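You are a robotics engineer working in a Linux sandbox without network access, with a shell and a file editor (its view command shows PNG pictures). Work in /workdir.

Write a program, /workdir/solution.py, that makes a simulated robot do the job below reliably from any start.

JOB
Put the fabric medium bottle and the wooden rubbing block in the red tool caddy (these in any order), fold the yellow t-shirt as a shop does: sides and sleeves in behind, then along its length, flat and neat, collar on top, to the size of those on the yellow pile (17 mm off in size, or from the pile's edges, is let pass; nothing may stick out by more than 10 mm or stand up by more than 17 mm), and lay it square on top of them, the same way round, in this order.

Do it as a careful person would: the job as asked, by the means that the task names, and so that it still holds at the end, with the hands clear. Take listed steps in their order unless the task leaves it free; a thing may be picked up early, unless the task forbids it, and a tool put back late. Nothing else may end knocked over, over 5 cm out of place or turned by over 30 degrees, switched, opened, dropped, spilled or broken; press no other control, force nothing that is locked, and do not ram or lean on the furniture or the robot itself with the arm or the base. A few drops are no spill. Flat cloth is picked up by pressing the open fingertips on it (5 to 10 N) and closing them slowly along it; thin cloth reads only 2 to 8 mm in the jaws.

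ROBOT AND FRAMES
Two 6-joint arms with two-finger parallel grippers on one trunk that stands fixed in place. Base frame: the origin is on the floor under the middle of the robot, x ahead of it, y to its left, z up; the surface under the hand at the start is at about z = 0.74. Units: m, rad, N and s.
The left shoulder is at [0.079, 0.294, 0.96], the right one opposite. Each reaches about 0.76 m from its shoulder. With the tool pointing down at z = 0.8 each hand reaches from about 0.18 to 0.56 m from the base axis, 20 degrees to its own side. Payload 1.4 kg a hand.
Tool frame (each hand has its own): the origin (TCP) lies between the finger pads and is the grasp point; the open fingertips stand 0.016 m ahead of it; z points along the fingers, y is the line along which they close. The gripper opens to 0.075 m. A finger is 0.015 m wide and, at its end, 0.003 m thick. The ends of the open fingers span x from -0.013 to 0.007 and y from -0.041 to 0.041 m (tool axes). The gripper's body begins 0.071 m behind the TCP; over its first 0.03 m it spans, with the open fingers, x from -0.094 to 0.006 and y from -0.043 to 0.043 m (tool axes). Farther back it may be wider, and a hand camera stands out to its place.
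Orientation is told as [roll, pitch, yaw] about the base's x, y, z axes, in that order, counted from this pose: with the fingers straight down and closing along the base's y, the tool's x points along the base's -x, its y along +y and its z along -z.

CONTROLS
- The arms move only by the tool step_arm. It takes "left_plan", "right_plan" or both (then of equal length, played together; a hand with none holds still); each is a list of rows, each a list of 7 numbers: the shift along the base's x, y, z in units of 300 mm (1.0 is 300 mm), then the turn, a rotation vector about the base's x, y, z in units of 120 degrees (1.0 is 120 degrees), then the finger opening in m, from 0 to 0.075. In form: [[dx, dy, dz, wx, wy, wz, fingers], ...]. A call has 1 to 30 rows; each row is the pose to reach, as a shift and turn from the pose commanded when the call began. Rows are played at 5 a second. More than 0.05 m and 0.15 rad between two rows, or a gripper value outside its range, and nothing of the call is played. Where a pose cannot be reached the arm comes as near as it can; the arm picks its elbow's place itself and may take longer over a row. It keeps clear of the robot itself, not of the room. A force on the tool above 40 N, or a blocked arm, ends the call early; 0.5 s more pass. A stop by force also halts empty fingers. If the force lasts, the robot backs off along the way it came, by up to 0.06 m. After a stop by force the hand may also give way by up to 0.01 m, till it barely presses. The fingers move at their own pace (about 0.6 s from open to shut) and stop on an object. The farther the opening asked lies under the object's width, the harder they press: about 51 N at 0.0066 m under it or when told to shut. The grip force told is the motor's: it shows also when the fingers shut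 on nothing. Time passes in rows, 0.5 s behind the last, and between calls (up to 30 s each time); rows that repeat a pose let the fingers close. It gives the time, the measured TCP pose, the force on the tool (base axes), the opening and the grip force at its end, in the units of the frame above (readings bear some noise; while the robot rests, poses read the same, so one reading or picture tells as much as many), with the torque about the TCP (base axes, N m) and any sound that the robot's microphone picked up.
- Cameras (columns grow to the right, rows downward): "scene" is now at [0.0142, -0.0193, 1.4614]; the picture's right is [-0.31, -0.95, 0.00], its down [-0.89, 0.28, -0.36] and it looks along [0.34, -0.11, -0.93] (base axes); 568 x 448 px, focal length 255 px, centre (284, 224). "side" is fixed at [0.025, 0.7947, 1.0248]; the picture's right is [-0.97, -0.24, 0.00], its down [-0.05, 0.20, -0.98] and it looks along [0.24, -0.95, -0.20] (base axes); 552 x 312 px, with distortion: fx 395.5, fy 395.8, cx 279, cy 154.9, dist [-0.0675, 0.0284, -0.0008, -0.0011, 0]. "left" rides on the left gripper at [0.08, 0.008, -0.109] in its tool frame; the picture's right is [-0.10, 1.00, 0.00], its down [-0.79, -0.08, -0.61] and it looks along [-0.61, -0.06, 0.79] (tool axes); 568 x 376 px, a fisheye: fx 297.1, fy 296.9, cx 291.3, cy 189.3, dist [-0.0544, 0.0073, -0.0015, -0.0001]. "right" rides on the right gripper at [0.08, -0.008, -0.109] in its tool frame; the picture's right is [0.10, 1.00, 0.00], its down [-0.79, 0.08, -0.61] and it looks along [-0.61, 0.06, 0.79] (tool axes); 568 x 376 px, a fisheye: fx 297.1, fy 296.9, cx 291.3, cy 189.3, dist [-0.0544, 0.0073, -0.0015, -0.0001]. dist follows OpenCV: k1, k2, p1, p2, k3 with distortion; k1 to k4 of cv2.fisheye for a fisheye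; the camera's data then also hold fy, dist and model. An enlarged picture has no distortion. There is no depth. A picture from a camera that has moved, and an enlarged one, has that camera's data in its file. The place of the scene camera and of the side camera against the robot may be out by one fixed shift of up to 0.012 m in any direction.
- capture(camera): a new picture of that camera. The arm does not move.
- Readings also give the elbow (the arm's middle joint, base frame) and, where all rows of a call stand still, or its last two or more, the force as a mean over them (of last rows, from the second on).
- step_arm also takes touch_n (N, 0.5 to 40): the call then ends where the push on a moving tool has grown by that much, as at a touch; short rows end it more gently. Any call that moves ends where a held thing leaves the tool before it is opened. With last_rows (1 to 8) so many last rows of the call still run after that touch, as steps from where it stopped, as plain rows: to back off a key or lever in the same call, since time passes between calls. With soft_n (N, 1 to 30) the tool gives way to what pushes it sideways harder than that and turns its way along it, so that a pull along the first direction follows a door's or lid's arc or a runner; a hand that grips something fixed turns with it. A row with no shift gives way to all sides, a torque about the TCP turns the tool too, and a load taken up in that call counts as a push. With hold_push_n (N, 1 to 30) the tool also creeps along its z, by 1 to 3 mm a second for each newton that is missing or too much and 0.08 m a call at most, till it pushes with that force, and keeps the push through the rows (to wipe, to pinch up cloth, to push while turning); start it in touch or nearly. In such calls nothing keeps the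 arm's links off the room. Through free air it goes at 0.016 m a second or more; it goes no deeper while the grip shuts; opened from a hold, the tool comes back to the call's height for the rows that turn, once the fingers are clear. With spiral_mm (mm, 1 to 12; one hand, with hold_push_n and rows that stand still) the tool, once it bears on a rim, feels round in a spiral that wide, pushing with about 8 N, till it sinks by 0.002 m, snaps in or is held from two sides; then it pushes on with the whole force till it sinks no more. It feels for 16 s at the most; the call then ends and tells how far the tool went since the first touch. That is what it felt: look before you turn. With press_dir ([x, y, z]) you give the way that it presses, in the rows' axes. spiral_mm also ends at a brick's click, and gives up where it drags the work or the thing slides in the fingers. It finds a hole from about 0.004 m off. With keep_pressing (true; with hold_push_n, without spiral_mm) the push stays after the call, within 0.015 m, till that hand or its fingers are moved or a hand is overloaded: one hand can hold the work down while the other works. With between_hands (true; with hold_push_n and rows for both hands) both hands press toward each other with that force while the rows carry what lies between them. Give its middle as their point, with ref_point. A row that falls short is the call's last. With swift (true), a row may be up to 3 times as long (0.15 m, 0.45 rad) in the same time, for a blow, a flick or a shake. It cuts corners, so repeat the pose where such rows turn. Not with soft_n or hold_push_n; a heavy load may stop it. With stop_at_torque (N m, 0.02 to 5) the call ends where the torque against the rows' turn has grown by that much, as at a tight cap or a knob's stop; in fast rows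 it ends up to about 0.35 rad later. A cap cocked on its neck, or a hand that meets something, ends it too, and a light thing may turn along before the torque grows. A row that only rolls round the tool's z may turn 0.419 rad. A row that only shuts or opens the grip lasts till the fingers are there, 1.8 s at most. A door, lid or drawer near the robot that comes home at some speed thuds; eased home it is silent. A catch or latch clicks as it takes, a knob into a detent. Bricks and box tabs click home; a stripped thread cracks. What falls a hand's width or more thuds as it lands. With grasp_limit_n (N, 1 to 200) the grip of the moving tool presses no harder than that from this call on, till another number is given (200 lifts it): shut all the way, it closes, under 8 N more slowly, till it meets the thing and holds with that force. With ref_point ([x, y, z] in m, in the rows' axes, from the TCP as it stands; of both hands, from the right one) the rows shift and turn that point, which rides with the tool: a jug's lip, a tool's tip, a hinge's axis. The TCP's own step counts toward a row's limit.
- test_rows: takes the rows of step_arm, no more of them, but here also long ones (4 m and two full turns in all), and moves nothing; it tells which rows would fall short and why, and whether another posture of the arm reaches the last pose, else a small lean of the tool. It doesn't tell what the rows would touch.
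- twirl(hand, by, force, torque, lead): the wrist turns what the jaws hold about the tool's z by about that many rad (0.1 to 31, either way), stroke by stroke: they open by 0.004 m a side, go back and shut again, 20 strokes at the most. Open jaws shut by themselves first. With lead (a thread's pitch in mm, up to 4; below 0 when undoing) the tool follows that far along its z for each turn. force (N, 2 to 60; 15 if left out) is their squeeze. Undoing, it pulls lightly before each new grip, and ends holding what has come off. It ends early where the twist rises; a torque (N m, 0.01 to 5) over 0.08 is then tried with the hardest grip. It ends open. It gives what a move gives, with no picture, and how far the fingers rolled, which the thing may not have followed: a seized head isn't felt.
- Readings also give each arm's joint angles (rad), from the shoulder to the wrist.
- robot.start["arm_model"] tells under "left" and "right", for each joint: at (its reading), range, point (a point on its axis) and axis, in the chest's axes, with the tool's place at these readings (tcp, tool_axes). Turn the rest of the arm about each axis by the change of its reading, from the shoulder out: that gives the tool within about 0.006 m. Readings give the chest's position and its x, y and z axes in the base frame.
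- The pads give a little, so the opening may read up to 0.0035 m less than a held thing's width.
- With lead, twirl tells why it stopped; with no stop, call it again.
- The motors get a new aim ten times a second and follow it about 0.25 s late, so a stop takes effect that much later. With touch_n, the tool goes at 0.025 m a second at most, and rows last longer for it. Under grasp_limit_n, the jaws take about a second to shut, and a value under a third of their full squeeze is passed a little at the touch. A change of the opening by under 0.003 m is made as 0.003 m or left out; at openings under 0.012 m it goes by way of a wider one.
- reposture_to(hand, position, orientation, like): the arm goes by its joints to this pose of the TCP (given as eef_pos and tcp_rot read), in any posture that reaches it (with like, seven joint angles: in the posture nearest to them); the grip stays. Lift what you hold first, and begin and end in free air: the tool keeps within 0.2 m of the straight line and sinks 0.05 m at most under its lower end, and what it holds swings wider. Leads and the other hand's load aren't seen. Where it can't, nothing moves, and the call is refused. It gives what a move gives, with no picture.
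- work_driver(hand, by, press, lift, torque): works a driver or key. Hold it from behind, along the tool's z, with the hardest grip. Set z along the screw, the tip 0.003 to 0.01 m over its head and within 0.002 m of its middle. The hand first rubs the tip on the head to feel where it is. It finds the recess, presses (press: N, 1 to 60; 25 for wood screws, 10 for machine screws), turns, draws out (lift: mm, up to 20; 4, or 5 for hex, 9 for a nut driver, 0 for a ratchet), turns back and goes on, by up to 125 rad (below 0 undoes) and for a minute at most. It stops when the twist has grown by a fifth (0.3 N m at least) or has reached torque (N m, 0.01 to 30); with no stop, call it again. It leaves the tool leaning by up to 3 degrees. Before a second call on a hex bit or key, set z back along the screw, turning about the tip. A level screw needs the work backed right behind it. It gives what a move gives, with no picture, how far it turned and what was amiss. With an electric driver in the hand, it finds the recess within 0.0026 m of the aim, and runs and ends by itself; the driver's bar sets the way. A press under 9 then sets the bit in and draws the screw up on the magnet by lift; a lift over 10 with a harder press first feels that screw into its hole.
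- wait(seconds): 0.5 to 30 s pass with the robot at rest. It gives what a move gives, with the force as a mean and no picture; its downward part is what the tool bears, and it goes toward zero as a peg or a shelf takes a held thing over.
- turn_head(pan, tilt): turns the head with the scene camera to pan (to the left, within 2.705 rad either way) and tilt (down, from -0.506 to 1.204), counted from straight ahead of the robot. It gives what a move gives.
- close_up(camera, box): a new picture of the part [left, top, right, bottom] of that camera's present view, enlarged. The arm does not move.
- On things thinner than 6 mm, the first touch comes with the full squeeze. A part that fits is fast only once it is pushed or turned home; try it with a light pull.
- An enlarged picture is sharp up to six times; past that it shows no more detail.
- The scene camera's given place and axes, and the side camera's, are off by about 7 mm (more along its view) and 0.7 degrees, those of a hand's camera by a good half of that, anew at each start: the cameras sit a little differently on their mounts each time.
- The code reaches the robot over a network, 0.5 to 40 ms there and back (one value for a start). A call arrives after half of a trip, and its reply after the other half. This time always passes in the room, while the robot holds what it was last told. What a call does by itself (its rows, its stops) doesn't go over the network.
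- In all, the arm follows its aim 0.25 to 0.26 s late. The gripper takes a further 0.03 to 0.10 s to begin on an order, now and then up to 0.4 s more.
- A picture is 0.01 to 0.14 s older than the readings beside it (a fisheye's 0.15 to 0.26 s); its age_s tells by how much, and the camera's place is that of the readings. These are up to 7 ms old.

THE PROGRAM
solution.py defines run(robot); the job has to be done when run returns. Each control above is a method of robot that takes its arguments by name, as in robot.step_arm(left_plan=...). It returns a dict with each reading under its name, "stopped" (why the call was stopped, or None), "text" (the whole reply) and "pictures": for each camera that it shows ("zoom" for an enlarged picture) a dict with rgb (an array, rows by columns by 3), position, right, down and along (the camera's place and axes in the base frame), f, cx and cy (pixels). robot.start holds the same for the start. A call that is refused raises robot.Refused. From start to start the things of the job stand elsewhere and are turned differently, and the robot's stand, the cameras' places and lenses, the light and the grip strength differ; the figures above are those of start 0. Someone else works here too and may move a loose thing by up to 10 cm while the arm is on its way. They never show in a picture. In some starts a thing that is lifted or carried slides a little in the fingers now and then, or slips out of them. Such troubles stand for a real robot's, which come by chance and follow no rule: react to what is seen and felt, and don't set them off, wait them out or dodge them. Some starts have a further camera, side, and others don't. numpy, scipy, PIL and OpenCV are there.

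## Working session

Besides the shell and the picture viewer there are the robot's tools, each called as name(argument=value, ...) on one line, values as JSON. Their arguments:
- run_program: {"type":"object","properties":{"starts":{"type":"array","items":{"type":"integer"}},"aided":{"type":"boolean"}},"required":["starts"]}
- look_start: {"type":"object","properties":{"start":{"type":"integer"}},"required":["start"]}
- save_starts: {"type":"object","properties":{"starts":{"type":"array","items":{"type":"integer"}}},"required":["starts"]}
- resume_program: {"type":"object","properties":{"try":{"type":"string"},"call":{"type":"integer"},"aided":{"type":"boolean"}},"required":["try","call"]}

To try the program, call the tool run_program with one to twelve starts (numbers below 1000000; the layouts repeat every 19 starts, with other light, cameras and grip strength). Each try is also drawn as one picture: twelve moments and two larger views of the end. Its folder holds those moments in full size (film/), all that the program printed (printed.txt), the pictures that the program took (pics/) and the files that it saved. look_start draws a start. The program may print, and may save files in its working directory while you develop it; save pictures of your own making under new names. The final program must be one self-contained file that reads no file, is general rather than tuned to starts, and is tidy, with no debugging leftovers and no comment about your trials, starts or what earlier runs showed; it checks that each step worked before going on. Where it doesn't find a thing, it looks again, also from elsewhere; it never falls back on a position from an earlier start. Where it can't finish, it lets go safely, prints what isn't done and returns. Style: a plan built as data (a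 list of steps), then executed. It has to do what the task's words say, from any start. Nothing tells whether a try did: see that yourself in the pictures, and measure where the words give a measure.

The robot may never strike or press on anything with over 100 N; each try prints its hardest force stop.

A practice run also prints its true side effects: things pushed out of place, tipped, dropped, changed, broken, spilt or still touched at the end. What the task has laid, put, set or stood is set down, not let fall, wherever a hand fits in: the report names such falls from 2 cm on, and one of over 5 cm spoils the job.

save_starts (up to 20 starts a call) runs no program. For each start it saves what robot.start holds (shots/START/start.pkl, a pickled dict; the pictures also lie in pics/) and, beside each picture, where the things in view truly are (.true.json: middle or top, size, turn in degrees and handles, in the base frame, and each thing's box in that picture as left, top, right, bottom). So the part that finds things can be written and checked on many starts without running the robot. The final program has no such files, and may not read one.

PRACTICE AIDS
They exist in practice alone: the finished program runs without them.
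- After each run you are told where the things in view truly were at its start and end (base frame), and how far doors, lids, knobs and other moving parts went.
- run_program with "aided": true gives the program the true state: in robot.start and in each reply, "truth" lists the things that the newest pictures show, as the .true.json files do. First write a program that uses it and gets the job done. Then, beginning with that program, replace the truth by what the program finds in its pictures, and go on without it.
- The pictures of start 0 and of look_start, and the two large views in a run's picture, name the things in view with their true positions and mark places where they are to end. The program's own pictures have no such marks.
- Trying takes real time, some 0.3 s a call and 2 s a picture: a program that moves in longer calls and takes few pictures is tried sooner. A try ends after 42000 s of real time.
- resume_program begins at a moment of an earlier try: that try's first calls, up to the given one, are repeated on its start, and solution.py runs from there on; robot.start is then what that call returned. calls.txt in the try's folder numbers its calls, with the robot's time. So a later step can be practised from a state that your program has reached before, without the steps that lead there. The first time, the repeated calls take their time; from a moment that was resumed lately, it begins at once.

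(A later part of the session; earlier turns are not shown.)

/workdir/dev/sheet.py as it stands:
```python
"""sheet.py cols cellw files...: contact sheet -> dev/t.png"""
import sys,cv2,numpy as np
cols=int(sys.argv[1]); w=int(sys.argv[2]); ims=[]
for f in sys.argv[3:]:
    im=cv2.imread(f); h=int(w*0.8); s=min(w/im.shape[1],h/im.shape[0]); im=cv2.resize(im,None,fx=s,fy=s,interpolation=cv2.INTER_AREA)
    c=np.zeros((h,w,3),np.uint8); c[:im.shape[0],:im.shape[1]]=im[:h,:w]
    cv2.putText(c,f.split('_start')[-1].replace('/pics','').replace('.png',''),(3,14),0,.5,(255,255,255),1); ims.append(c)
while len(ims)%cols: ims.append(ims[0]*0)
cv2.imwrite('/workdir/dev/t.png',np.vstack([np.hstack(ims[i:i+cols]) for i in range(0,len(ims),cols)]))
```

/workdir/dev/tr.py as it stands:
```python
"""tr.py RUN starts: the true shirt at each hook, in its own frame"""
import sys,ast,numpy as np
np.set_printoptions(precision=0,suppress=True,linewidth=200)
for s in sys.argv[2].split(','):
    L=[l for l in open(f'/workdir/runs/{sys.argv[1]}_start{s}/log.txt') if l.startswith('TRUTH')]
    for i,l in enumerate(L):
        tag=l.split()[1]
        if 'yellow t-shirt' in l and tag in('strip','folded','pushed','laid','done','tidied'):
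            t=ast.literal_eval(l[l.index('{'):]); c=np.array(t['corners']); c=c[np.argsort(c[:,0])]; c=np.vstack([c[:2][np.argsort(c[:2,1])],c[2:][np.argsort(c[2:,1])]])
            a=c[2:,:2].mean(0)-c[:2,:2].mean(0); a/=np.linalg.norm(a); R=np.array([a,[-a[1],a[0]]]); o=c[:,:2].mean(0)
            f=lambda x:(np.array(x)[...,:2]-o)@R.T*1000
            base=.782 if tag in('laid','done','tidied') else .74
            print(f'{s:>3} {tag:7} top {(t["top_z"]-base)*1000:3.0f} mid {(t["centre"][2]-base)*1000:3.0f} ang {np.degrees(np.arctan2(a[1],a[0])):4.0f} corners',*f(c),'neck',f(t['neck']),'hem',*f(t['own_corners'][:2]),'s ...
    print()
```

```bash
cd /workdir; cat src/f_fold.py | tail -n +331; cat src/g_run.py
```

```text
    """Presses the fingertips on what lies at the first pose and slides it through the others."""
    arms, start = job.arms, poses[0]
    arms.move({"right": [start.shifted(0.08 * UP), start.shifted(0.035 * UP)]})
    arms.play([{"right": arms.levelled("right", start).shifted(0.012 * UP)}])
    if arms.touch_down(["right"], force):
        offset, twist = arms.measured("right").tip - start.tip, arms.aim["right"].lean - start.lean
        for end in poses[1:]:
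            for _ in range(2 if end is poses[-1] else 1):
                miss = LEVEL @ (end.tip + offset - arms.measured("right").tip)
                if np.linalg.norm(miss) > 0.004:
                    arms.play([{"right": Pose(arms.aim["right"].tip + miss, end.lean + twist, end.opening)}], pace=0.02,
                              hold_push_n=force, **DOWNWARD)
    eased = replace(arms.aim["right"], tip=raised(arms.measured("right").tip, arms.aim["right"].tip[2]))
    arms.play([{"right": eased}, {"right": eased.shifted(0.05 * UP)}], pace=0.015)
    arms.park(["right"], rise=0.04)


def working_place(job):
    """Where the pile is put for the shirt to be laid on it: within reach of both hands, a hand's room from the caddy."""
    y = min(-0.09, job.arms.obstacles["caddy"][0][1] - FOLDED_WIDTH / 2 - 0.085)
    return Frame(np.array([max(0.35, job.table_edge + 0.06), y]), WORKING_ANGLE)


def push_shirt_out(job):
    """Slides the folded shirt outward, to make room for the pile between it and the robot."""
    measure_packet(job)
    for _ in range(3):
        goal = working_place(job).shifted((FOLDED_LENGTH / 2 + WORKING_GAP + job.packet_length, 0))
        slide(job, press_poses(job, [job.shirt, goal], PACKET_SPOTS, CLOTH_Z + 0.012), PACKET_PRESS)
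        job.shirt = goal
        measure_packet(job)
        job.hook("pushed")
        if np.linalg.norm(job.shirt.origin - goal.origin) < 0.02 and abs(job.shirt.angle - goal.angle) < 6:
            return
    raise Trouble("the shirt does not slide")


def fetch_pile(job):
    """Slides the pile in line with the shirt, behind its fold."""
    job.pile_home = see_pile(job, job.pile.origin)
    job.set_pile(job.pile_home, PILE_Z)
    goal = job.shirt.shifted((-job.packet_length - WORKING_GAP - FOLDED_LENGTH / 2, 0))
    for _ in range(4):
        beside = [goal.shifted((0, -0.22))] if goal.local(job.pile.origin)[1] < -0.25 else []
        slide(job, press_poses(job, [job.pile, *beside, goal], PILE_SPOTS, PILE_Z + 0.003), PILE_PRESS)
        job.set_pile(see_pile(job, goal.origin), PILE_Z)
        if np.linalg.norm(job.pile.origin - goal.origin) < 0.014 and abs(job.pile.angle - goal.angle) < 6:
            return
    raise Trouble("the pile does not come within reach of both hands")


# ---------------------------------------------------------------- onto the pile

FOLD_PINCH = 0.026
# The way of the held fold as (distance short of where it is thought to end, height over the pile, tilt of the
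# hands), in stretches. It runs so high that the shirt's ends climb the pile's edge without pushing it along.
DRAWING = [[(0.215, 0.055, 15), (0.17, 0.09, 15), (0.1, 0.09, 15)], [(0.06, 0.09, 15), (0.035, 0.065, 8)], [(0.012, 0.024, 0)]]
# The way of the opening fingers that lays the pinched fold over, as (outward, up, opening).
SMOOTHING = [(0.012, 0.0, 0.03), (0.02, 0.01, 0.03), (0.034, 0.004, 0.03), (0.042, -0.004, 0.03), (0.042, 0.03, 0.03)]


def pile_view(job):
    return job.look(box_round(job.pile.origin, 0.19))


def near_end(job):
    """The edges of the pile's near end, which stay in view while the shirt is drawn on, in the pile's frame."""
    edges = chart(pile_view(job), box_round(job.pile.origin, 0.16), PILE_Z - 0.007)
    outline = np.column_stack([job.pile.local(edges), edges[:, 2], edges[:, 3:] @ job.pile.axes.T])
    return outline[(outline[:, 0] < -0.075) & (abs(outline[:, 1]) < 0.11)]


def lay_on_pile(job):
    """Takes the folded shirt by its fold and draws it up onto the pile, which pulls both its halves straight."""
    length, pile_end = job.packet_length, near_end(job)
    held = pinch_across(job, FOLD_PINCH - length, np.vstack([job.packet_edges, job.pile.place(PILE_OUTLINE)]), BOTH_PLIES)
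    print("held", held)
    ways = {hand: [held_pose(hand, job.shirt.at(held[hand]), CLOTH_Z + 0.035)] for hand in HANDS}
    for stretch in DRAWING:
        for hand, side in SIDES.items():
            ways[hand] += [held_pose(hand, job.pile.at(held[hand] + (length / 2 + RIDGE + short, 0.002 * side)), PILE_Z + height, tilt)
                           for short, height, tilt in stretch]
        carry_cloth(job, ways, 0.02)
        fit = fit_outline(pile_view(job), job.pile, pile_end, least=60)
        print("DRAWN", job.pile, fit and fit[0])
        job.set_pile(fit[0] if fit else job.pile, PILE_Z)
        ways = {hand: [] for hand in HANDS}
        job.hook("over")
    goal = job.pile.shifted((length / 2, 0))
    for _ in range(3):
        follow_collar(job, held, PILE_Z + 0.004)
        print("LAY", goal.local(job.shirt.origin), job.shirt.angle - goal.angle)
        if np.abs(goal.local(job.shirt.at([(0, 0), (-length, 0)])) - [(0, 0), (-length, 0)]).max() < 0.004:
            break
        draw_to(job, goal, PILE_Z + 0.016)
    job.hook("laid")
    let_go(job, HANDS, -job.pile.axes[0], SMOOTHING)
    job.set_pile(job.pile, PILE_Z + PACKET_THICKNESS)
    job.hook("done")


# ---------------------------------------------------------------- the pile's way back

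# How the hand is held against the pile's left foot, as (yaw, pitch), so that only the fingertips touch.
PUSH_LEANS = [(90, -12), (90, -20), (-90, 44), (90, -6), (90, 0)]
PUSH_GAP, PUSH_DOWN, PUSH_HEIGHT, LONGEST_STROKE = 0.02, 4, 0.008, 0.3


def stroke(job, goal, lean):
    """The right hand's poses, as far as it reaches, for pushing the pile to goal, and where the pile then is."""
    pile, poses = job.pile, []
    way = pile.local(goal.origin)
    contact = (-0.055 * np.clip(way[0] / max(abs(way[1]), 0.01), -0.5, 0.5), FOLDED_WIDTH / 2)
    frames = [pile.shifted((0, PUSH_GAP))] + [Frame(pile.at(part * way), pile.angle + part * (goal.angle - pile.angle))
                                              for part in np.linspace(0, 1, 2 + int(abs(way[1]) / 0.02))]
    for frame in frames[:2 + int(LONGEST_STROKE / 0.02)]:
        job.set_pile(frame if poses else pile, job.pile_top)
        pose = Pose(raised(frame.at(contact), TABLE_Z + 0.01), np.array([frame.angle + lean[0], lean[1], 0]), 0.075)
        if not job.arms.allows("right", pose.tip, pose.lean, slack=0.016)[0]:
            break
        poses.append(pose)
    job.set_pile(pile, job.pile_top)
    return poses, frames[len(poses) - 1]


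def push_pile(job, goal):
    """Slides the pile toward goal with the fingertips against its foot, just clear of the table."""
    arms = job.arms
    poses, end = max((stroke(job, goal, lean) for lean in PUSH_LEANS), key=lambda found: len(found[0]))
    if len(poses) < 3:
        raise Trouble("the hand does not get beside the pile")
    arms.move({"right": [poses[0].shifted(0.11 * UP)]})
    arms.settle({"right": poses[0]}, keep=LEVEL)
    arms.play([{"right": replace(arms.aim["right"], tip=raised(arms.aim["right"].tip, TABLE_Z + 0.02))}], pace=0.02)
    if arms.touch_down(["right"], PUSH_DOWN) and arms.measured("right").tip[2] < TABLE_Z + 0.03:
        level = arms.measured("right").tip[2] + PUSH_HEIGHT - poses[0].tip[2]
        if arms.play([{"right": pose.shifted(level * UP)} for pose in poses]):
            arms.settle({"right": poses[-1]}, keep=LEVEL)
        job.set_pile(end, job.pile_top)
        arms.play([{"right": arms.aim["right"].shifted(raised(0.025 * end.axes[1], 0.012))}])
    arms.park(["right"], rise=0.1)


def return_pile(job):
    """Slides the pile back to its place, following it by the print of the shirt that now lies on top."""
    home, job.shirt = job.pile_home, None
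    marker, _ = see_print(job, job.pile.origin, job.pile_top)
    slip, twist = marker.local(job.pile.origin), job.pile.angle - marker.angle
    for _ in range(5):
        push_pile(job, home)
        marker, _ = see_print(job, job.pile.origin, job.pile_top)
        job.set_pile(Frame(marker.at(slip), marker.angle + twist), job.pile_top)
        print("PILE", job.pile, home)
        job.hook("home")
        if np.linalg.norm(job.pile.origin - home.origin) < 0.028 and abs(job.pile.angle - home.angle) < 15:
            return
    raise Trouble("the pile is not back in its place")

# ---------------------------------------------------------------- the plan

PLAN = [
    ("look over the table", survey),
    ("put the bottle in the caddy", put_in_caddy, BOTTLE),
    ("put the block in the caddy", put_in_caddy, BLOCK),
    ("take the shirt by the hem", take_hem),
    ("take the shirt by the shoulder", take_shoulder),
    ("fold the sides and sleeves in behind", fold_sides),
    ("fold the shirt along its length", fold_length),
    ("slide the shirt outward", push_shirt_out),
    ("draw the pile within reach of both hands", fetch_pile),
    ("lay the shirt on the pile", lay_on_pile),
    ("slide the pile back to its place", return_pile),
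]


def run(robot):
    job = Job(robot)
    for number, (name, action, *arguments) in enumerate(PLAN):
        try:
            action(job, *arguments)
        except (Trouble, robot.Refused) as trouble:
            print(f"Stopped: {trouble}. Not done: " + "; ".join(step[0] for step in PLAN[number:]) + ".")
            return
    print("Done.")
```

```bash
cd /workdir; cat dev/harness.py; cat solution.py; ls -la --time-style=full-iso runs | tail -30; nproc
```

```text
"""dev wrapper: logs every call, pickles the job after each step, can resume."""
import sys,os,re,time,pickle,builtins,traceback,shutil,inspect
import numpy as np
sys.path.insert(0,'/workdir')
shutil.copy('/workdir/main.py','main_used.py')
import main as M
np.set_printoptions(precision=4,suppress=True,linewidth=200)
LOG=open('log.txt','a',buffering=1)
def log(*a): builtins.print(*a,file=LOG)
M.print=log
START=int(re.findall(r'start(\d+)',os.getcwd())[0])
class Spy:
    def __init__(s,robot): s.r=robot; s.Refused=robot.Refused; s.start=robot.start; s.n=0; s.t0=time.time(); s.job=None; s.T={}; s.pend=None; s.note(robot.start)
    def note(s,r):
        for t in r.get('truth') or []:
            n=t['name']
            if 'folded' in n: n='pile' if t['centre'][2]>0.76 else 'pile0'
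            s.T[n]=t
    def flush(s):
        if s.pend:
            tag,hs,r=s.pend; s.pend=None; a=s.job.arms
            for h in hs:
                m=a.measured(h)
                log(f"{tag} {h[0].upper()} p={m.tip} e={np.round((m.tip-a.aim[h].tip)*1000).astype(int)} lean={np.round(m.lean).astype(int)} F={r[h+'_wrist_force']} w={r[h+'_width']} g={r[h+'_gripper_force']}")
            extra=[t for t in r['text'].split('\n') if not t.startswith(('clock','left_','right_','chest','head')) and 'joints allow' not in t and not t.startswith('stops so far')]
            if extra or r['stopped']: log('    !',r['stopped'],extra)
    def __getattr__(s,name):
        f=getattr(s.r,name)
        def g(**kw):
            s.flush()
            r=f(**kw); s.n+=1; s.note(r)
            st=[x.function for x in inspect.stack(0) if x.filename.endswith('main.py') and x.function not in('play','<genexpr>','<dictcomp>')]
            tag=f"#{s.n} t={r.get('clock')} rt={time.time()-s.t0:.0f} {'<'.join(st[:2])}"
            if name=='step_arm':
                hs=[h for h in M.HANDS if h+'_plan' in kw]; s.pend=(tag+f" n={len(kw[hs[0]+'_plan'])}",hs,r)
            elif name=='test_rows':
                if 'fall short' in r['text']: log(tag,'TEST',r['text'][:300])
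            else: log(tag,name,kw)
            return r
        return g
def wrap(name):
    f=getattr(M,name)
    def g(*a,**k):
        r=f(*a,**k)
        d=r
        if name=='measure_packet': d=(a[0].shirt,round(a[0].packet_length,4))
        if name=='register': d=((r.motion*[1000,1000,1000,57,57,57]).round(1),r.matched)
        log('   >',name,d); return r
    setattr(M,name,g)
for n in 'register see_pile find_caddy measure_packet measure_shirt look_for hover_over'.split():
    if hasattr(M,n): wrap(n)
def truth(spy,tag=''):
    for k in('yellow t-shirt','pile','pile0'):
        if k in spy.T: log('TRUTH',tag,k,{a:b for a,b in spy.T[k].items() if a not in('name','box','size','foot_top_z')})
def drive(robot,steps=None,resume=None,after=None):
    spy=Spy(robot); job=M.Job(spy); spy.job=job
    if resume:
        d=pickle.load(open(resume,'rb')); spy.n=d.pop('n'); job.__dict__.update(d); job.robot=spy; job.arms.robot=spy
    for k,(name,action,*args) in enumerate(M.PLAN):
        if steps is not None and k not in steps: continue
        log('=====',k,name)
        try: action(job,*args)
        except Exception as e:
            spy.flush(); log('FAILED',traceback.format_exc()); print('FAILED at',k,repr(e))
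            try:
                job.arms.grip(M.HANDS,0.03); job.arms.park(); job.look((0.17,0.75,-0.5,0.2)); truth(spy)
            except Exception: log(traceback.format_exc())
            return job
        spy.flush(); log('errors',{h:np.r_[e[:3]*1000,np.degrees(e[3:])].round(1) for h,e in job.arms.errors.items()}); truth(spy,'(last seen)')
        job.robot=job.arms.robot=None
        pickle.dump(dict(job.__dict__,n=spy.n),open(f'state{k}.pkl','wb')); job.robot=job.arms.robot=spy
        log('saved',k,'at call',spy.n)
        if after: after(k,job,spy)
    return job
import sys; sys.path.insert(0,'/workdir/dev')
from harness import *
def side(spy,pts):
    if 'sv' not in spy.__dict__:
        try: spy.sv=M.View(spy.capture(camera='side')['pictures']['side'])
        except spy.Refused: spy.sv=None
    if spy.sv is None: return
    px=spy.sv.project(np.array(pts)); lo=np.maximum(px.min(0),0).astype(int); hi=np.minimum(px.max(0),(552,312)).astype(int)
    spy.close_up(camera='side',box=[*lo.tolist(),*hi.tolist()])
def hook(job,tag):
    spy=job.robot; log('HOOK',tag)
    if tag=='strip': side(spy,[(.2,-.04,.72),(.75,-.04,.72),(.2,-.2,.85)])
    elif tag=='top':
        x,y=job.arms.aim['left'].tip[:2]
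        side(spy,[(x-.2,y+.05,.73),(x+.14,y+.05,.73),(x-.2,y-.15,.94),(x+.14,y-.15,.94)]); job.look((x-.25,x+.15,y-.25,y+.15))
    else:
        x,y=job.pile.origin if tag in('laid','done','home','over') else job.shirt.at((-.115,0))
        d=.28 if tag=='over' else .16
        side(spy,[(x-.16,y+.1,.73),(x+d,y+.1,.73),(x-.16,y-.1,.88),(x+d,y-.1,.88)])
        if tag in('done',): job.look((x-.17,x+.17,y-.17,y+.17))
    spy.wait(seconds=.5); truth(spy,tag)
M.Job.hook=hook
def run(robot):
    drive(robot)
drwxr-xr-x   4 agent agent 4096 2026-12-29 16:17:49.069109289 +0000 026_start6
drwxr-xr-x   4 agent agent 4096 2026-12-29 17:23:47.893245728 +0000 027_start1
drwxr-xr-x   4 agent agent 4096 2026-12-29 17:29:46.453258085 +0000 027_start10
drwxr-xr-x   4 agent agent 4096 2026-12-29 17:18:35.193234951 +0000 027_start13
drwxr-xr-x   4 agent agent 4096 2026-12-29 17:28:01.909254482 +0000 027_start18
drwxr-xr-x   4 agent agent 4096 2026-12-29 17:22:17.117242599 +0000 027_start2
drwxr-xr-x   4 agent agent 4096 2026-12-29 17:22:03.437242128 +0000 027_start4
drwxr-xr-x   4 agent agent 4096 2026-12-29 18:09:09.637339531 +0000 028_start10
drwxr-xr-x   4 agent agent 4096 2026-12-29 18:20:38.101363258 +0000 029_start10
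drwxr-xr-x   4 agent agent 4096 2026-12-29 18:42:06.413407659 +0000 030_start10
drwxr-xr-x   4 agent agent 4096 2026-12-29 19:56:40.829561867 +0000 031_start1
drwxr-xr-x   4 agent agent 4096 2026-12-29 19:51:50.649551866 +0000 031_start10
drwxr-xr-x   4 agent agent 4096 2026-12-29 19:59:41.125568081 +0000 031_start13
drwxr-xr-x   4 agent agent 4096 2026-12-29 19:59:25.693567549 +0000 031_start18
drwxr-xr-x   4 agent agent 4096 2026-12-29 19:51:26.625551038 +0000 031_start2
drwxr-xr-x   4 agent agent 4096 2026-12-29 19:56:07.473560718 +0000 031_start4
drwxr-xr-x   4 agent agent 4096 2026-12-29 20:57:36.277687850 +0000 032_start10
drwxr-xr-x   4 agent agent 4096 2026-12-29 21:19:18.013732713 +0000 033_start10
drwxr-xr-x   4 agent agent 4096 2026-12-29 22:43:45.581907364 +0000 034_start10
drwxr-xr-x   4 agent agent 4096 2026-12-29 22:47:10.557914428 +0000 034_start12
drwxr-xr-x   4 agent agent 4096 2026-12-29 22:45:20.445910633 +0000 034_start18
drwxr-xr-x   4 agent agent 4096 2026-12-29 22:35:03.433889368 +0000 034_start2
drwxr-xr-x   4 agent agent 4096 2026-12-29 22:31:16.905881561 +0000 034_start4
drwxr-xr-x   4 agent agent 4096 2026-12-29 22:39:06.241897737 +0000 034_start9
drwxr-xr-x   4 agent agent 4096 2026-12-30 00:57:41.286184309 +0000 035_start10
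drwxr-xr-x   4 agent agent 4096 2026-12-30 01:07:46.470205167 +0000 035_start12
drwxr-xr-x   4 agent agent 4096 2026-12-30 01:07:33.786204729 +0000 035_start18
drwxr-xr-x   4 agent agent 4096 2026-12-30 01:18:18.978226965 +0000 035_start2
drwxr-xr-x   4 agent agent 4096 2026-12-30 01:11:20.846212555 +0000 035_start4
drwxr-xr-x   4 agent agent 4096 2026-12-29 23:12:49.645967472 +0000 035_start7
2
```

```bash
cd /workdir; ls; ls dev; ls -la --time-style=full-iso runs/035_start10 | head -60
```

```text
__pycache__
dev
main.py
pics
runs
shots
solution.py
src
start0
__pycache__
an1.py
an10.py
an11.py
an12.py
an13.py
an14.py
an15.py
an16.py
an17.py
an2.py
an20.py
an21.py
an22.py
an23.py
an24.py
an25.py
an3.py
an30.py
an31.py
an32.py
an33.py
an4.py
an40.py
an41.py
an42.py
an43.py
an44.py
an45.py
an5.py
an50.py
an51.py
an52.py
an6.py
an60.py
an61.py
an62.py
an63.py
an64.py
an7.py
an70.py
an71.py
an72.py
an8.py
an9.py
build.sh
cal.pkl
cam.py
dry.py
dry_stubs.py
errs.pkl
fin.py
grid.py
harness.py
hk.py
kin.py
kin0.py
kv.py
lg.sh
lib.py
m_a.png
m_b.png
main_018.py
main_021.py
mock.py
mont.py
om.py
see.py
sheet.py
sol019.py
sol025.py
sol027.py
sol028.py
sol031.py
sol032.py
sol034.py
sol035.py
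src_021
src_026
src_027
src_031
src_033
src_034
src_035
src_old
t.png
t1.png
t_print.py
tr.py
zo.py
total 31240
drwxr-xr-x   4 agent agent    4096 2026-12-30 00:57:41.286184309 +0000 .
drwxr-xr-x 147 agent agent    4096 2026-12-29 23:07:43.713956928 +0000 ..
-rw-r--r--   1 agent agent    6834 1970-01-01 00:00:00.000000000 +0000 calls.txt
drwxr-xr-x   2 agent agent    4096 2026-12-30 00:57:41.138184304 +0000 film
-rw-r--r--   1 agent agent 1069851 1970-01-01 00:00:00.000000000 +0000 film.png
-rw-r--r--   1 agent agent   62280 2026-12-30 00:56:20.626181529 +0000 log.txt
-rw-r--r--   1 agent agent   74181 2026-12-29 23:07:44.782569510 +0000 main_used.py
drwxr-xr-x   2 agent agent    4096 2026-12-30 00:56:20.577406438 +0000 pics
-rw-r--r--   1 agent agent      58 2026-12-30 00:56:06.750181051 +0000 printed.txt
-rw-r--r--   1 agent agent    1154 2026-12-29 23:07:42.464918535 +0000 solution.py
-rw-r--r--   1 agent agent 3059715 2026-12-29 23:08:45.065959043 +0000 state0.pkl
-rw-r--r--   1 agent agent 3060564 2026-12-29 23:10:20.115958202 +0000 state1.pkl
-rw-r--r--   1 agent agent 3060718 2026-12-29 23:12:51.282431570 +0000 state2.pkl
-rw-r--r--   1 agent agent 3060904 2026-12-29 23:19:19.081980894 +0000 state3.pkl
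-rw-r--r--   1 agent agent 3060966 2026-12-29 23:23:24.717989359 +0000 state4.pkl
-rw-r--r--   1 agent agent 3060819 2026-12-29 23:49:25.734043159 +0000 state5.pkl
-rw-r--r--   1 agent agent 3060948 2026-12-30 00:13:08.194412917 +0000 state6.pkl
-rw-r--r--   1 agent agent 3095872 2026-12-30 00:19:03.724317723 +0000 state7.pkl
-rw-r--r--   1 agent agent 3095955 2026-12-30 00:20:50.686551307 +0000 state8.pkl
-rw-r--r--   1 agent agent 3095885 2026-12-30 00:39:07.431405645 +0000 state9.pkl
```

```bash
cd /workdir; grep -o "^#[0-9]* t=[0-9.None]* rt=[0-9]* [a-z_<]*\( n=[0-9]*\)\?\|^=====.*" runs/035_start10/log.txt | uniq | awk '/=====/{print;next}{split($2,a,"=");split($3,b,"="); if(a[2]!="None"){dt=a[2]-t; t=a[2]} else dt=0; dr=b[2]-r; r=b[2]; printf "%s t=%.1f dt=%.1f drt=%d %s %s\n",$1,t,dt,dr,$4,$5}' | sed -n '/===== 3/,$p' | head -230
```

```text
===== 3 take the shirt by the hem
#66 t=67.8 dt=0.0 drt=2 look<locate_shirt 
#68 t=72.5 dt=4.7 drt=15 move<approach n=15
#69 t=72.5 dt=0.0 drt=1 sight<home_in 
#71 t=73.6 dt=1.1 drt=4 move<approach n=2
#72 t=74.6 dt=1.0 drt=13 press_on<pinch n=2
#73 t=75.7 dt=1.1 drt=31 touch_down<press_on n=3
#74 t=76.8 dt=1.1 drt=45 touch_down<press_on n=3
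#75 t=82.4 dt=5.6 drt=255 grip<pinch n=1
#77 t=83.4 dt=1.0 drt=22 move<carry_cloth n=2
===== 4 take the shirt by the shoulder
#78 t=83.4 dt=0.0 drt=1 look<locate_shirt 
#80 t=87.6 dt=4.2 drt=52 move<approach n=15
#81 t=87.6 dt=0.0 drt=2 sight<home_in 
#83 t=88.7 dt=1.1 drt=13 move<approach n=2
#84 t=89.6 dt=0.9 drt=11 press_on<pinch n=2
#85 t=90.8 dt=1.2 drt=14 touch_down<press_on n=3
#86 t=91.9 dt=1.1 drt=16 touch_down<press_on n=3
#87 t=93.0 dt=1.1 drt=18 touch_down<press_on n=3
#88 t=98.6 dt=5.6 drt=118 grip<pinch n=1
===== 5 fold the sides and sleeves in behind
#90 t=104.6 dt=6.0 drt=411 move<carry_cloth n=23
#92 t=112.5 dt=7.9 drt=610 move<carry_cloth n=28
#94 t=118.7 dt=6.2 drt=420 move<carry_cloth n=23
#96 t=119.9 dt=1.2 drt=90 move<let_go n=3
#98 t=124.0 dt=4.1 drt=15 move<park n=16
#99 t=124.7 dt=0.7 drt=3 park<let_go 
#100 t=125.5 dt=0.8 drt=3 park<let_go 
#101 t=125.5 dt=0.0 drt=3 fold_sides 
#102 t=125.5 dt=0.0 drt=3 fold_sides 
#103 t=126.5 dt=1.0 drt=3 fold_sides 
===== 6 fold the shirt along its length
#104 t=126.5 dt=0.0 drt=3 look<see_folded 
#106 t=131.7 dt=5.2 drt=21 move<approach n=19
#107 t=131.7 dt=0.0 drt=3 sight<home_in 
#108 t=131.7 dt=0.0 drt=3 sight<home_in 
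#110 t=132.9 dt=1.2 drt=5 move<approach n=2
#111 t=133.9 dt=1.0 drt=55 press_on<pinch n=2
#112 t=135.1 dt=1.2 drt=97 touch_down<press_on n=3
#113 t=136.3 dt=1.2 drt=112 touch_down<press_on n=3
#114 t=137.5 dt=1.2 drt=100 touch_down<press_on n=3
#115 t=137.5 dt=0.0 drt=9 sight<pinch 
#116 t=137.5 dt=0.0 drt=21 sight<pinch 
#117 t=138.5 dt=1.0 drt=72 pinch<pinch_across n=1
#119 t=139.7 dt=1.2 drt=20 move<approach n=3
#120 t=140.6 dt=0.9 drt=20 press_on<pinch n=2
#121 t=141.8 dt=1.2 drt=51 touch_down<press_on n=3
#122 t=142.9 dt=1.1 drt=62 touch_down<press_on n=3
#123 t=144.0 dt=1.1 drt=70 touch_down<press_on n=3
#124 t=144.0 dt=0.0 drt=4 sight<pinch 
#125 t=144.0 dt=0.0 drt=9 sight<pinch 
#126 t=146.4 dt=2.4 drt=139 grip<pinch n=1
#128 t=149.4 dt=3.0 drt=156 move<carry_cloth n=11
#129 t=149.4 dt=0.0 drt=3 fold_length 
#130 t=149.4 dt=0.0 drt=3 look<fold_length 
#131 t=150.5 dt=1.1 drt=45 fold_length 
#133 t=154.8 dt=4.3 drt=154 move<carry_cloth n=17
#134 t=154.8 dt=0.0 drt=3 look<follow_collar 
#136 t=156.3 dt=1.5 drt=65 move<carry_cloth n=4
#137 t=156.3 dt=0.0 drt=4 look<follow_collar 
#139 t=157.6 dt=1.3 drt=51 move<carry_cloth n=3
#141 t=158.9 dt=1.3 drt=40 move<let_go n=3
#143 t=164.0 dt=5.1 drt=15 move<park n=20
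#144 t=164.8 dt=0.8 drt=2 park<let_go 
#145 t=165.5 dt=0.7 drt=2 park<let_go 
#146 t=165.5 dt=0.0 drt=1 fold_length 
#147 t=166.6 dt=1.1 drt=3 fold_length 
===== 7 slide the shirt outward
#148 t=166.6 dt=0.0 drt=2 look<see_folded 
#150 t=170.6 dt=4.0 drt=12 move<slide n=15
#151 t=171.4 dt=0.8 drt=10 slide<push_shirt_out n=1
#152 t=172.5 dt=1.1 drt=37 touch_down<slide n=3
#153 t=173.6 dt=1.1 drt=32 touch_down<slide n=3
#154 t=174.8 dt=1.2 drt=32 touch_down<slide n=3
#155 t=175.9 dt=1.1 drt=34 touch_down<slide n=3
#156 t=179.1 dt=3.2 drt=102 slide<push_shirt_out n=13
#157 t=179.8 dt=0.7 drt=27 slide<push_shirt_out n=1
#158 t=181.3 dt=1.5 drt=48 slide<push_shirt_out n=5
#160 t=185.1 dt=3.8 drt=10 move<park n=15
#161 t=185.8 dt=0.7 drt=3 park<slide 
#162 t=185.8 dt=0.0 drt=2 look<see_folded 
#163 t=185.8 dt=0.0 drt=2 push_shirt_out 
#164 t=187.1 dt=1.3 drt=2 push_shirt_out 
===== 8 draw the pile within reach of both hands
#165 t=187.1 dt=0.0 drt=2 look<see_print 
#167 t=191.0 dt=3.9 drt=11 move<slide n=14
#168 t=191.8 dt=0.8 drt=3 slide<fetch_pile n=1
#169 t=193.0 dt=1.2 drt=4 touch_down<slide n=3
#170 t=194.1 dt=1.1 drt=5 touch_down<slide n=3
#171 t=195.3 dt=1.2 drt=9 touch_down<slide n=3
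#172 t=196.4 dt=1.1 drt=7 touch_down<slide n=3
#173 t=199.6 dt=3.2 drt=23 slide<fetch_pile n=13
#174 t=202.5 dt=2.9 drt=17 slide<fetch_pile n=12
#175 t=204.3 dt=1.8 drt=11 slide<fetch_pile n=6
#177 t=207.7 dt=3.4 drt=11 move<park n=14
#178 t=208.5 dt=0.8 drt=3 park<slide 
#179 t=208.5 dt=0.0 drt=1 look<see_print 
===== 9 lay the shirt on the pile
#180 t=208.5 dt=0.0 drt=3 look<pile_view 
#182 t=213.8 dt=5.3 drt=15 move<approach n=20
#183 t=213.8 dt=0.0 drt=2 sight<home_in 
#184 t=213.8 dt=0.0 drt=2 sight<home_in 
#186 t=215.2 dt=1.4 drt=9 move<approach n=2
#187 t=216.1 dt=0.9 drt=23 press_on<pinch n=2
#188 t=217.3 dt=1.2 drt=44 touch_down<press_on n=3
#189 t=218.4 dt=1.1 drt=50 touch_down<press_on n=3
#190 t=218.4 dt=0.0 drt=4 sight<pinch 
#191 t=218.4 dt=0.0 drt=10 sight<pinch 
#192 t=219.6 dt=1.2 drt=35 pinch<pinch_across n=1
#194 t=220.8 dt=1.2 drt=33 move<approach n=3
#195 t=221.7 dt=0.9 drt=23 press_on<pinch n=2
#196 t=222.9 dt=1.2 drt=49 touch_down<press_on n=3
#197 t=224.0 dt=1.1 drt=41 touch_down<press_on n=3
#198 t=225.2 dt=1.2 drt=40 touch_down<press_on n=3
#199 t=225.2 dt=0.0 drt=3 sight<pinch 
#200 t=225.2 dt=0.0 drt=8 sight<pinch 
#201 t=227.3 dt=2.1 drt=79 grip<pinch n=1
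#203 t=230.6 dt=3.3 drt=101 move<carry_cloth n=13
#204 t=230.6 dt=0.0 drt=2 look<pile_view 
#205 t=230.6 dt=0.0 drt=11 lay_on_pile 
#206 t=231.9 dt=1.3 drt=36 lay_on_pile 
#208 t=233.5 dt=1.6 drt=57 move<carry_cloth n=5
#209 t=233.5 dt=0.0 drt=2 look<pile_view 
#210 t=233.5 dt=0.0 drt=17 lay_on_pile 
#211 t=235.0 dt=1.5 drt=40 lay_on_pile 
#213 t=236.2 dt=1.2 drt=45 move<carry_cloth n=3
#214 t=236.2 dt=0.0 drt=3 look<pile_view 
#215 t=236.2 dt=0.0 drt=17 lay_on_pile 
#216 t=237.6 dt=1.4 drt=37 lay_on_pile 
#217 t=237.6 dt=0.0 drt=3 look<follow_collar 
#219 t=239.1 dt=1.5 drt=66 move<carry_cloth n=4
#220 t=239.1 dt=0.0 drt=3 look<follow_collar 
#222 t=240.2 dt=1.1 drt=41 move<carry_cloth n=2
#223 t=240.2 dt=0.0 drt=4 look<follow_collar 
#224 t=240.2 dt=0.0 drt=6 lay_on_pile 
#225 t=241.3 dt=1.1 drt=45 lay_on_pile 
#227 t=243.4 dt=2.1 drt=63 move<let_go n=7
#229 t=248.5 dt=5.1 drt=15 move<park n=20
#230 t=249.2 dt=0.7 drt=3 park<let_go 
#231 t=250.0 dt=0.8 drt=1 park<let_go 
#232 t=250.0 dt=0.0 drt=2 lay_on_pile 
#233 t=250.0 dt=0.0 drt=1 look<lay_on_pile 
#234 t=251.0 dt=1.0 drt=3 lay_on_pile 
===== 10 slide the pile back to its place
#235 t=251.0 dt=0.0 drt=2 look<see_print 
#237 t=256.7 dt=5.7 drt=12 move<push_pile n=24
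#238 t=257.6 dt=0.9 drt=2 settle<push_pile n=1
#239 t=259.2 dt=1.6 drt=15 push_pile<return_pile n=5
#240 t=260.3 dt=1.1 drt=31 touch_down<push_pile n=3
#241 t=261.4 dt=1.1 drt=30 touch_down<push_pile n=3
#242 t=262.6 dt=1.2 drt=31 touch_down<push_pile n=3
#243 t=263.7 dt=1.1 drt=31 touch_down<push_pile n=3
#244 t=264.9 dt=1.2 drt=31 touch_down<push_pile n=3
#245 t=266.0 dt=1.1 drt=32 touch_down<push_pile n=3
#246 t=270.0 dt=4.0 drt=125 push_pile<return_pile n=17
#247 t=270.7 dt=0.7 drt=16 settle<push_pile n=1
#248 t=271.5 dt=0.8 drt=14 push_pile<return_pile n=1
#250 t=277.6 dt=6.1 drt=19 move<park n=27
#251 t=278.4 dt=0.8 drt=3 park<push_pile 
#252 t=278.4 dt=0.0 drt=1 look<see_print 
#253 t=278.4 dt=0.0 drt=2 return_pile 
#254 t=279.5 dt=1.1 drt=2 return_pile 
#256 t=285.0 dt=5.5 drt=15 move<push_pile n=24
#257 t=285.8 dt=0.8 drt=3 settle<push_pile n=1
#258 t=287.3 dt=1.5 drt=16 push_pile<return_pile n=5
#259 t=288.4 dt=1.1 drt=17 touch_down<push_pile n=3
#260 t=289.6 dt=1.2 drt=13 touch_down<push_pile n=3
#261 t=290.7 dt=1.1 drt=13 touch_down<push_pile n=3
#262 t=291.9 dt=1.2 drt=4 touch_down<push_pile n=3
#263 t=293.0 dt=1.1 drt=18 touch_down<push_pile n=3
#264 t=294.1 dt=1.1 drt=5 touch_down<push_pile n=3
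#265 t=297.0 dt=2.9 drt=88 push_pile<return_pile n=11
#266 t=297.8 dt=0.8 drt=10 push_pile<return_pile n=1
#268 t=304.2 dt=6.4 drt=23 move<park n=28
#269 t=305.0 dt=0.8 drt=2 park<push_pile 
#270 t=305.0 dt=0.0 drt=2 look<see_print 
#271 t=305.0 dt=0.0 drt=2 look<see_print 
#272 t=305.0 dt=0.0 drt=4 look<see_print 
#273 t=305.0 dt=0.0 drt=1 return_pile 
#274 t=306.8 dt=1.8 drt=3 return_pile 
#276 t=312.4 dt=5.6 drt=15 move<push_pile n=24
#277 t=313.1 dt=0.7 drt=4 settle<push_pile n=1
#278 t=314.7 dt=1.6 drt=13 push_pile<return_pile n=5
#279 t=315.8 dt=1.1 drt=12 touch_down<push_pile n=3
#280 t=317.0 dt=1.2 drt=8 touch_down<push_pile n=3
#281 t=318.1 dt=1.1 drt=9 touch_down<push_pile n=3
#282 t=319.3 dt=1.2 drt=10 touch_down<push_pile n=3
#283 t=320.4 dt=1.1 drt=5 touch_down<push_pile n=3
#284 t=321.6 dt=1.2 drt=3 touch_down<push_pile n=3
#286 t=327.8 dt=6.2 drt=35 move<park n=27
#287 t=328.6 dt=0.8 drt=3 park<push_pile 
#288 t=328.6 dt=0.0 drt=1 look<see_print 
#289 t=328.6 dt=0.0 drt=2 return_pile 
#290 t=329.8 dt=1.2 drt=4 return_pile 
#292 t=335.4 dt=5.6 drt=17 move<push_pile n=24
#293 t=336.1 dt=0.7 drt=3 settle<push_pile n=1
#294 t=337.6 dt=1.5 drt=15 push_pile<return_pile n=5
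#295 t=338.8 dt=1.2 drt=21 touch_down<push_pile n=3
#296 t=339.9 dt=1.1 drt=17 touch_down<push_pile n=3
#297 t=341.1 dt=1.2 drt=4 touch_down<push_pile n=3
#298 t=342.2 dt=1.1 drt=3 touch_down<push_pile n=3
#299 t=343.3 dt=1.1 drt=5 touch_down<push_pile n=3
#300 t=344.5 dt=1.2 drt=3 touch_down<push_pile n=3
#301 t=345.8 dt=1.3 drt=21 push_pile<return_pile n=4
#302 t=346.6 dt=0.8 drt=12 push_pile<return_pile n=1
#304 t=352.9 dt=6.3 drt=15 move<park n=28
#305 t=353.7 dt=0.8 drt=3 park<push_pile 
#306 t=353.7 dt=0.0 drt=1 look<see_print 
#307 t=353.7 dt=0.0 drt=2 look<see_print 
#308 t=353.7 dt=0.0 drt=3 look<see_print 
#309 t=353.7 dt=0.0 drt=2 return_pile 
#310 t=355.4 dt=1.7 drt=2 return_pile 
#312 t=360.8 dt=5.4 drt=15 move<push_pile n=23
#313 t=361.5 dt=0.7 drt=2 settle<push_pile n=1
#314 t=363.1 dt=1.6 drt=17 push_pile<return_pile n=5
#315 t=364.2 dt=1.1 drt=14 touch_down<push_pile n=3
#316 t=365.4 dt=1.2 drt=3 touch_down<push_pile n=3
#317 t=366.5 dt=1.1 drt=4 touch_down<push_pile n=3
#318 t=367.6 dt=1.1 drt=3 touch_down<push_pile n=3
#319 t=368.8 dt=1.2 drt=4 touch_down<push_pile n=3
#320 t=369.9 dt=1.1 drt=4 touch_down<push_pile n=3
#322 t=376.0 dt=6.1 drt=33 move<park n=26
#323 t=376.7 dt=0.7 drt=3 park<push_pile 
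#324 t=376.7 dt=0.0 drt=1 look<see_print 
#325 t=376.7 dt=0.0 drt=2 return_pile 
#326 t=377.9 dt=1.2 drt=3 return_pile 
#327 t=378.9 dt=1.0 drt=3 grip n=1
#329 t=380.3 dt=1.4 drt=5 move<park n=4
#330 t=381.0 dt=0.7 drt=3 park 
#331 t=381.7 dt=0.7 drt=2 park 
```

```bash
cd /workdir; python3 dev/fin.py 035 10,18,4,2,12; python3 dev/tr.py 035 10,18,4 ; cat dev/hk.py; cat dev/fin.py
```

```text
10 done top 38 corners [-105.  -87.] [-118.   71.] [  87. -105.] [87. 86.] neck [88.  3.] hem [92. 21.] [ 94. -48.] slv [40. 27.] [ 42. -31.] | pile [0.35, -0.081] -2.0 lower [10.  0.] -2.0
10 home top 38 corners [-104.  -87.] [-116.   72.] [  87. -104.] [88. 86.] neck [89.  5.] hem [94. 22.] [ 95. -48.] slv [41. 28.] [ 42. -30.] | pile [0.33, -0.372] -7.0 lower [11. -5.] -2.0
10 home top 38 corners [-106.  -87.] [-116.   73.] [  87. -106.] [87. 85.] neck [89.  3.] hem [94. 21.] [ 94. -49.] slv [41. 28.] [ 42. -30.] | pile [0.315, -0.536] -10.0 lower [10. -4.] -2.0
10 home top 38 corners [-105.  -87.] [-116.   73.] [  87. -105.] [88. 85.] neck [89.  4.] hem [94. 20.] [ 94. -49.] slv [42. 27.] [ 42. -31.] | pile [0.314, -0.539] -11.0 lower [11. -4.] -2.0
18 done top 36 corners [-99. -93.] [-123.   73.] [  94. -103.] [ 70. 106.] neck [89. -3.] hem [74. 48.] [ 98. -51.] slv [-1. 49.] [ 41. -13.] | pile [0.353, -0.077] -2.0 lower [10.  0.] -2.0
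18 home top 36 corners [-98. -91.] [-121.   76.] [  95. -102.] [ 72. 107.] neck [91. 12.] hem [78. 56.] [ 99. -49.] slv [ 3. 54.] [44. -2.] | pile [0.337, -0.376] -11.0 lower [10.  1.] 0.0
18 home top 37 corners [-99. -92.] [-121.   76.] [  95. -102.] [ 71. 107.] neck [92. 11.] hem [78. 56.] [ 99. -49.] slv [ 3. 54.] [45. -1.] | pile [0.314, -0.488] -15.0 lower [10.  4.] -1.0
18 home top 36 corners [-99. -92.] [-121.   76.] [  94. -103.] [ 70. 106.] neck [92. 11.] hem [77. 55.] [ 98. -50.] slv [ 3. 53.] [44. -2.] | pile [0.313, -0.492] -17.0 lower [9. 5.] -1.0
18 home top 36 corners [-98. -92.] [-121.   76.] [  95. -102.] [ 70. 107.] neck [92. 12.] hem [78. 56.] [ 99. -48.] slv [ 3. 54.] [44. -2.] | pile [0.311, -0.496] -19.0 lower [8. 6.] 0.0
18 home top 36 corners [-98. -92.] [-121.   76.] [  95. -102.] [ 70. 107.] neck [92. 12.] hem [78. 56.] [ 99. -48.] slv [ 3. 54.] [44. -2.] | pile [0.311, -0.496] -19.0 lower [8. 6.] 0.0
4 done top 36 corners [-98. -67.] [-133.   89.] [106. -67.] [ 86. 110.] neck [103.  21.] hem [51. 84.] [ 90. -25.] slv [27. 81.] [ 28. -43.] | pile [0.357, -0.093] 0.0 lower [13. -5.] -3.0
4 home top 37 corners [-90. -67.] [-131.   94.] [111. -51.] [ 85. 117.] neck [107.  34.] hem [54. 92.] [ 92. -20.] slv [29. 89.] [ 33. -31.] | pile [0.395, -0.405] -13.0 lower [13.  0.] 0.0
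4 home top 37 corners [-90. -67.] [-132.   94.] [111. -50.] [ 90. 111.] neck [107.  36.] hem [53. 95.] [ 92. -18.] slv [28. 90.] [ 33. -30.] | pile [0.382, -0.484] -19.0 lower [12.  5.] 1.0
4 home top 36 corners [-90. -67.] [-132.   94.] [112. -51.] [ 89. 110.] neck [107.  35.] hem [54. 96.] [ 92. -19.] slv [29. 89.] [ 33. -31.] | pile [0.376, -0.491] -19.0 lower [12.  4.] 1.0
4 home top 36 corners [-91. -67.] [-133.   94.] [111. -50.] [ 87. 111.] neck [106.  35.] hem [52. 98.] [ 92. -19.] slv [27. 90.] [ 32. -31.] | pile [0.372, -0.498] -20.0 lower [12.  5.] 1.0
4 home top 37 corners [-89. -68.] [-133.   93.] [112. -50.] [ 81. 117.] neck [106.  35.] hem [53. 98.] [ 92. -19.] slv [28. 90.] [ 33. -30.] | pile [0.367, -0.503] -20.0 lower [12.  4.] 1.0
2 done top 43 corners [-105.  -85.] [-94.  81.] [ 94. -99.] [111.  75.] neck [84. 31.] hem [100.   2.] [105. -41.] slv [37.  1.] [64.  0.] | pile [0.338, -0.134] -1.0 lower [10.  2.] -2.0
2 home top 41 corners [-98. -85.] [-100.   81.] [ 94. -99.] [111.  74.] neck [85. 47.] hem [103.  18.] [105. -40.] slv [37.  2.] [68. 13.] | pile [0.358, -0.438] -10.0 lower [10. -2.] 0.0
2 home top 41 corners [-98. -84.] [-99.  81.] [  93. -100.] [111.  74.] neck [86. 46.] hem [104.  19.] [104. -41.] slv [37.  1.] [68. 13.] | pile [0.365, -0.654] -19.0 lower [8. 4.] -1.0
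2 home top 42 corners [-99. -84.] [-93.  88.] [  92. -100.] [112.  74.] neck [85. 46.] hem [103.  17.] [104. -42.] slv [37.  2.] [67. 14.] | pile [0.369, -0.691] -20.0 lower [6. 6.] -1.0
2 home top 42 corners [-98. -84.] [-94.  88.] [ 93. -99.] [111.  75.] neck [85. 47.] hem [103.  18.] [104. -41.] slv [37.  2.] [67. 15.] | pile [0.366, -0.694] -20.0 lower [6. 6.] -1.0
2 home top 42 corners [-98. -85.] [-95.  88.] [ 93. -98.] [110.  76.] neck [84. 49.] hem [104.  20.] [104. -40.] slv [36.  3.] [67. 16.] | pile [0.365, -0.695] -20.0 lower [6. 6.] 0.0
12 done top 40 corners [-73. -77.] [-143.   67.] [115. -44.] [ 27. 141.] neck [87. 59.] hem [ 51. 100.] [79. 33.] slv [23. 75.] [37.  0.] | pile [0.36, -0.092] -2.0 lower [  9. -28.] -3.0
12 home top 40 corners [-74. -75.] [-143.   77.] [117. -21.] [ 22. 148.] neck [87. 83.] hem [ 45. 100.] [79. 43.] slv [23. 88.] [39. 20.] | pile [0.339, -0.407] -2.0 lower [12. -2.] -4.0
12 home top 40 corners [-76. -74.] [-142.   78.] [116. -21.] [ 19. 149.] neck [87. 83.] hem [ 44. 100.] [77. 42.] slv [22. 87.] [39. 21.] | pile [0.319, -0.591] -1.0 lower [11.  0.] -4.0
12 home top 39 corners [-75. -75.] [-142.   78.] [117. -20.] [ 21. 151.] neck [86. 84.] hem [ 44. 102.] [78. 43.] slv [22. 87.] [40. 22.] | pile [0.313, -0.629] -1.0 lower [11.  3.] -3.0
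12 home top 39 corners [-76. -74.] [-143.   80.] [116. -20.] [ 23. 153.] neck [85. 84.] hem [ 43. 101.] [78. 44.] slv [23. 88.] [39. 21.] | pile [0.312, -0.633] 1.0 lower [11.  5.] -3.0
12 home top 39 corners [-77. -74.] [-142.   79.] [115. -20.] [ 22. 153.] neck [85. 83.] hem [ 43. 102.] [78. 43.] slv [21. 87.] [39. 22.] | pile [0.311, -0.636] 2.0 lower [10.  5.] -3.0
 10 strip   top  25 mid   7 ang   -6 corners [-212.  -83.] [-212.   83.] [215. -74.] [208.  74.] neck [215.  -4.] hem [-212.   27.] [-208.  -13.] slv [126.  64.] [137. -58.]
 10 folded  top  42 mid  14 ang    5 corners [-96. -86.] [-96.  86.] [103. -86.] [90. 86.] neck [ 94. -31.] hem [16. 12.] [ 17. -34.] slv [42. 24.] [ 47. -49.]
 10 pushed  top  40 mid  14 ang    8 corners [-95. -86.] [-96.  86.] [102. -86.] [90. 86.] neck [ 93. -31.] hem [18. 11.] [ 19. -33.] slv [43. 25.] [ 48. -48.]
 10 laid    top  37 mid  11 ang   -2 corners [-87. -84.] [-96.  84.] [ 92. -96.] [91. 96.] neck [92. 13.] hem [97. 31.] [ 98. -38.] slv [45. 38.] [ 46. -21.]
 10 done    top  38 mid  11 ang   -2 corners [-92. -79.] [-106.   79.] [100. -96.] [98. 96.] neck [100.  13.] hem [104.  31.] [106. -38.] slv [52. 37.] [ 54. -21.]

 18 strip   top  25 mid   7 ang   -3 corners [-213.  -94.] [-205.   94.] [211. -83.] [206.  83.] neck [218.  -6.] hem [-204.   39.] [-214.  -37.] slv [115.  75.] [123. -42.]
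 18 folded  top  42 mid  14 ang    4 corners [-88. -87.] [-98.  87.] [  94. -100.] [ 92. 100.] neck [103. -19.] hem [17. 40.] [  4. -46.] slv [10. 52.] [ 54. -20.]
 18 pushed  top  41 mid  13 ang    2 corners [-87. -87.] [-98.  87.] [  95. -100.] [ 90. 100.] neck [104. -19.] hem [17. 40.] [  5. -47.] slv [ 9. 50.] [ 55. -19.]
 18 laid    top  39 mid  11 ang   -0 corners [-91. -85.] [-85.  85.] [  96. -103.] [ 81. 103.] neck [96. -5.] hem [84. 46.] [103. -51.] slv [ 7. 51.] [ 48. -13.]
 18 done    top  36 mid  10 ang    1 corners [-89. -83.] [-104.   83.] [ 102. -105.] [ 91. 105.] neck [103.  -5.] hem [92. 47.] [109. -53.] slv [17. 52.] [ 55. -12.]

  4 strip   top  22 mid   6 ang   -6 corners [-209.  -86.] [-208.   86.] [215. -84.] [202.  84.] neck [215.  -5.] hem [-209.   18.] [-204.  -15.] slv [130.  67.] [122. -62.]
  4 folded  top  46 mid  13 ang   -7 corners [-82. -84.] [-124.   84.] [105. -87.] [100.  87.] neck [111.  -2.] hem [48. 61.] [29.  8.] slv [22. 64.] [ 25. -65.]
  4 pushed  top  44 mid  12 ang    1 corners [-88. -80.] [-123.   80.] [108. -88.] [103.  88.] neck [113.  -2.] hem [51. 62.] [30.  7.] slv [24. 63.] [ 26. -66.]
  4 pushed  top  43 mid  12 ang    2 corners [-89. -80.] [-122.   80.] [108. -88.] [102.  88.] neck [113.  -2.] hem [50. 61.] [31.  7.] slv [25. 63.] [ 27. -67.]
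  4 pushed  top  43 mid  12 ang   -2 corners [-89. -80.] [-122.   80.] [109. -87.] [103.  87.] neck [114.  -1.] hem [50. 61.] [31.  7.] slv [24. 63.] [ 27. -67.]
  4 laid    top  48 mid  20 ang    2 corners [-86. -82.] [-104.   82.] [ 98. -88.] [92. 88.] neck [103.  -3.] hem [48. 68.] [ 83. -41.] slv [24. 65.] [ 20. -61.]
  4 done    top  36 mid  10 ang    3 corners [-92. -79.] [-119.   79.] [111. -89.] [100.  89.] neck [113.  -1.] hem [64. 65.] [ 98. -46.] slv [40. 63.] [ 35. -61.]

"""hk.py RUN starts tag[,tag] kinds cols cellw : sheet of the pictures taken in hooks. kinds: s(ide) t(op) l r"""
import sys,glob,json,re,os
run,starts,tags,kinds,cols,w=sys.argv[1:7]
out=[]
for s in starts.split(','):
    d=f'/workdir/runs/{run}_start{s}'
    pics=sorted(f for f in glob.glob(d+'/pics/*.png') if not f.split('/')[-1].startswith('000'))
    ev=[];tag=None
    for l in open(d+'/log.txt'):
        if l.startswith('HOOK'): tag=l.split()[1]
        m=re.search(r" (capture|close_up) \{'camera': '(\w+)'",l)
        if m: ev.append((tag,m.group(1),m.group(2)))
        if " wait {" in l: tag=None
    pics=pics[len(pics)-len(ev):]
    for t in tags.split(','):
        for k in kinds:
            want={'s':('close_up','side'),'t':('close_up','scene'),'l':('capture','left'),'r':('capture','right')}[k]
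            out+=[p for p,e in zip(pics,ev) if e==(t,*want)][-1:]
os.system(f'python3 /workdir/dev/sheet.py {cols} {w} '+' '.join(out))
"""fin.py RUN starts : the shirt's true corners in the frame of the top pile shirt"""
import sys,re,ast,numpy as np
np.set_printoptions(precision=0,suppress=True,linewidth=200)
for s in sys.argv[2].split(','):
    L=[l for l in open(f'/workdir/runs/{sys.argv[1]}_start{s}/log.txt') if l.startswith('TRUTH')]
    seen=None
    for i,l in enumerate(L):
        tag=l.split()[1]
        if 'yellow t-shirt' in l and (tag in('done','home','yellow') or i>=len(L)-3):
            t=ast.literal_eval(l[l.index('{'):]); p=ast.literal_eval(L[i+1][L[i+1].index('{'):]); q=ast.literal_eval(L[i+2][L[i+2].index('{'):]) if i+2<len(L) else p
            if str(t)==seen: continue
            seen=str(t)
            a=np.radians(p['yaw']+90); R=np.array([[np.cos(a),np.sin(a)],[-np.sin(a),np.cos(a)]])
            f=lambda x:(np.array(x)[...,:2]-p['centre'][:2])@R.T*1000
            c=f(t['corners']); c=c[np.lexsort((c[:,1]>0,c[:,0]>0))]
            print(s,tag,'top',round((t['top_z']-.782)*1000),'corners',*c,'neck',f(t['neck']),'hem',*f(t['own_corners'][:2]),'slv',*f(t['own_corners'][2:]),'| pile',p['centre'][:2],p['yaw']+90,'lower',f(q['centre']),q['yaw']-p['yaw'])
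```

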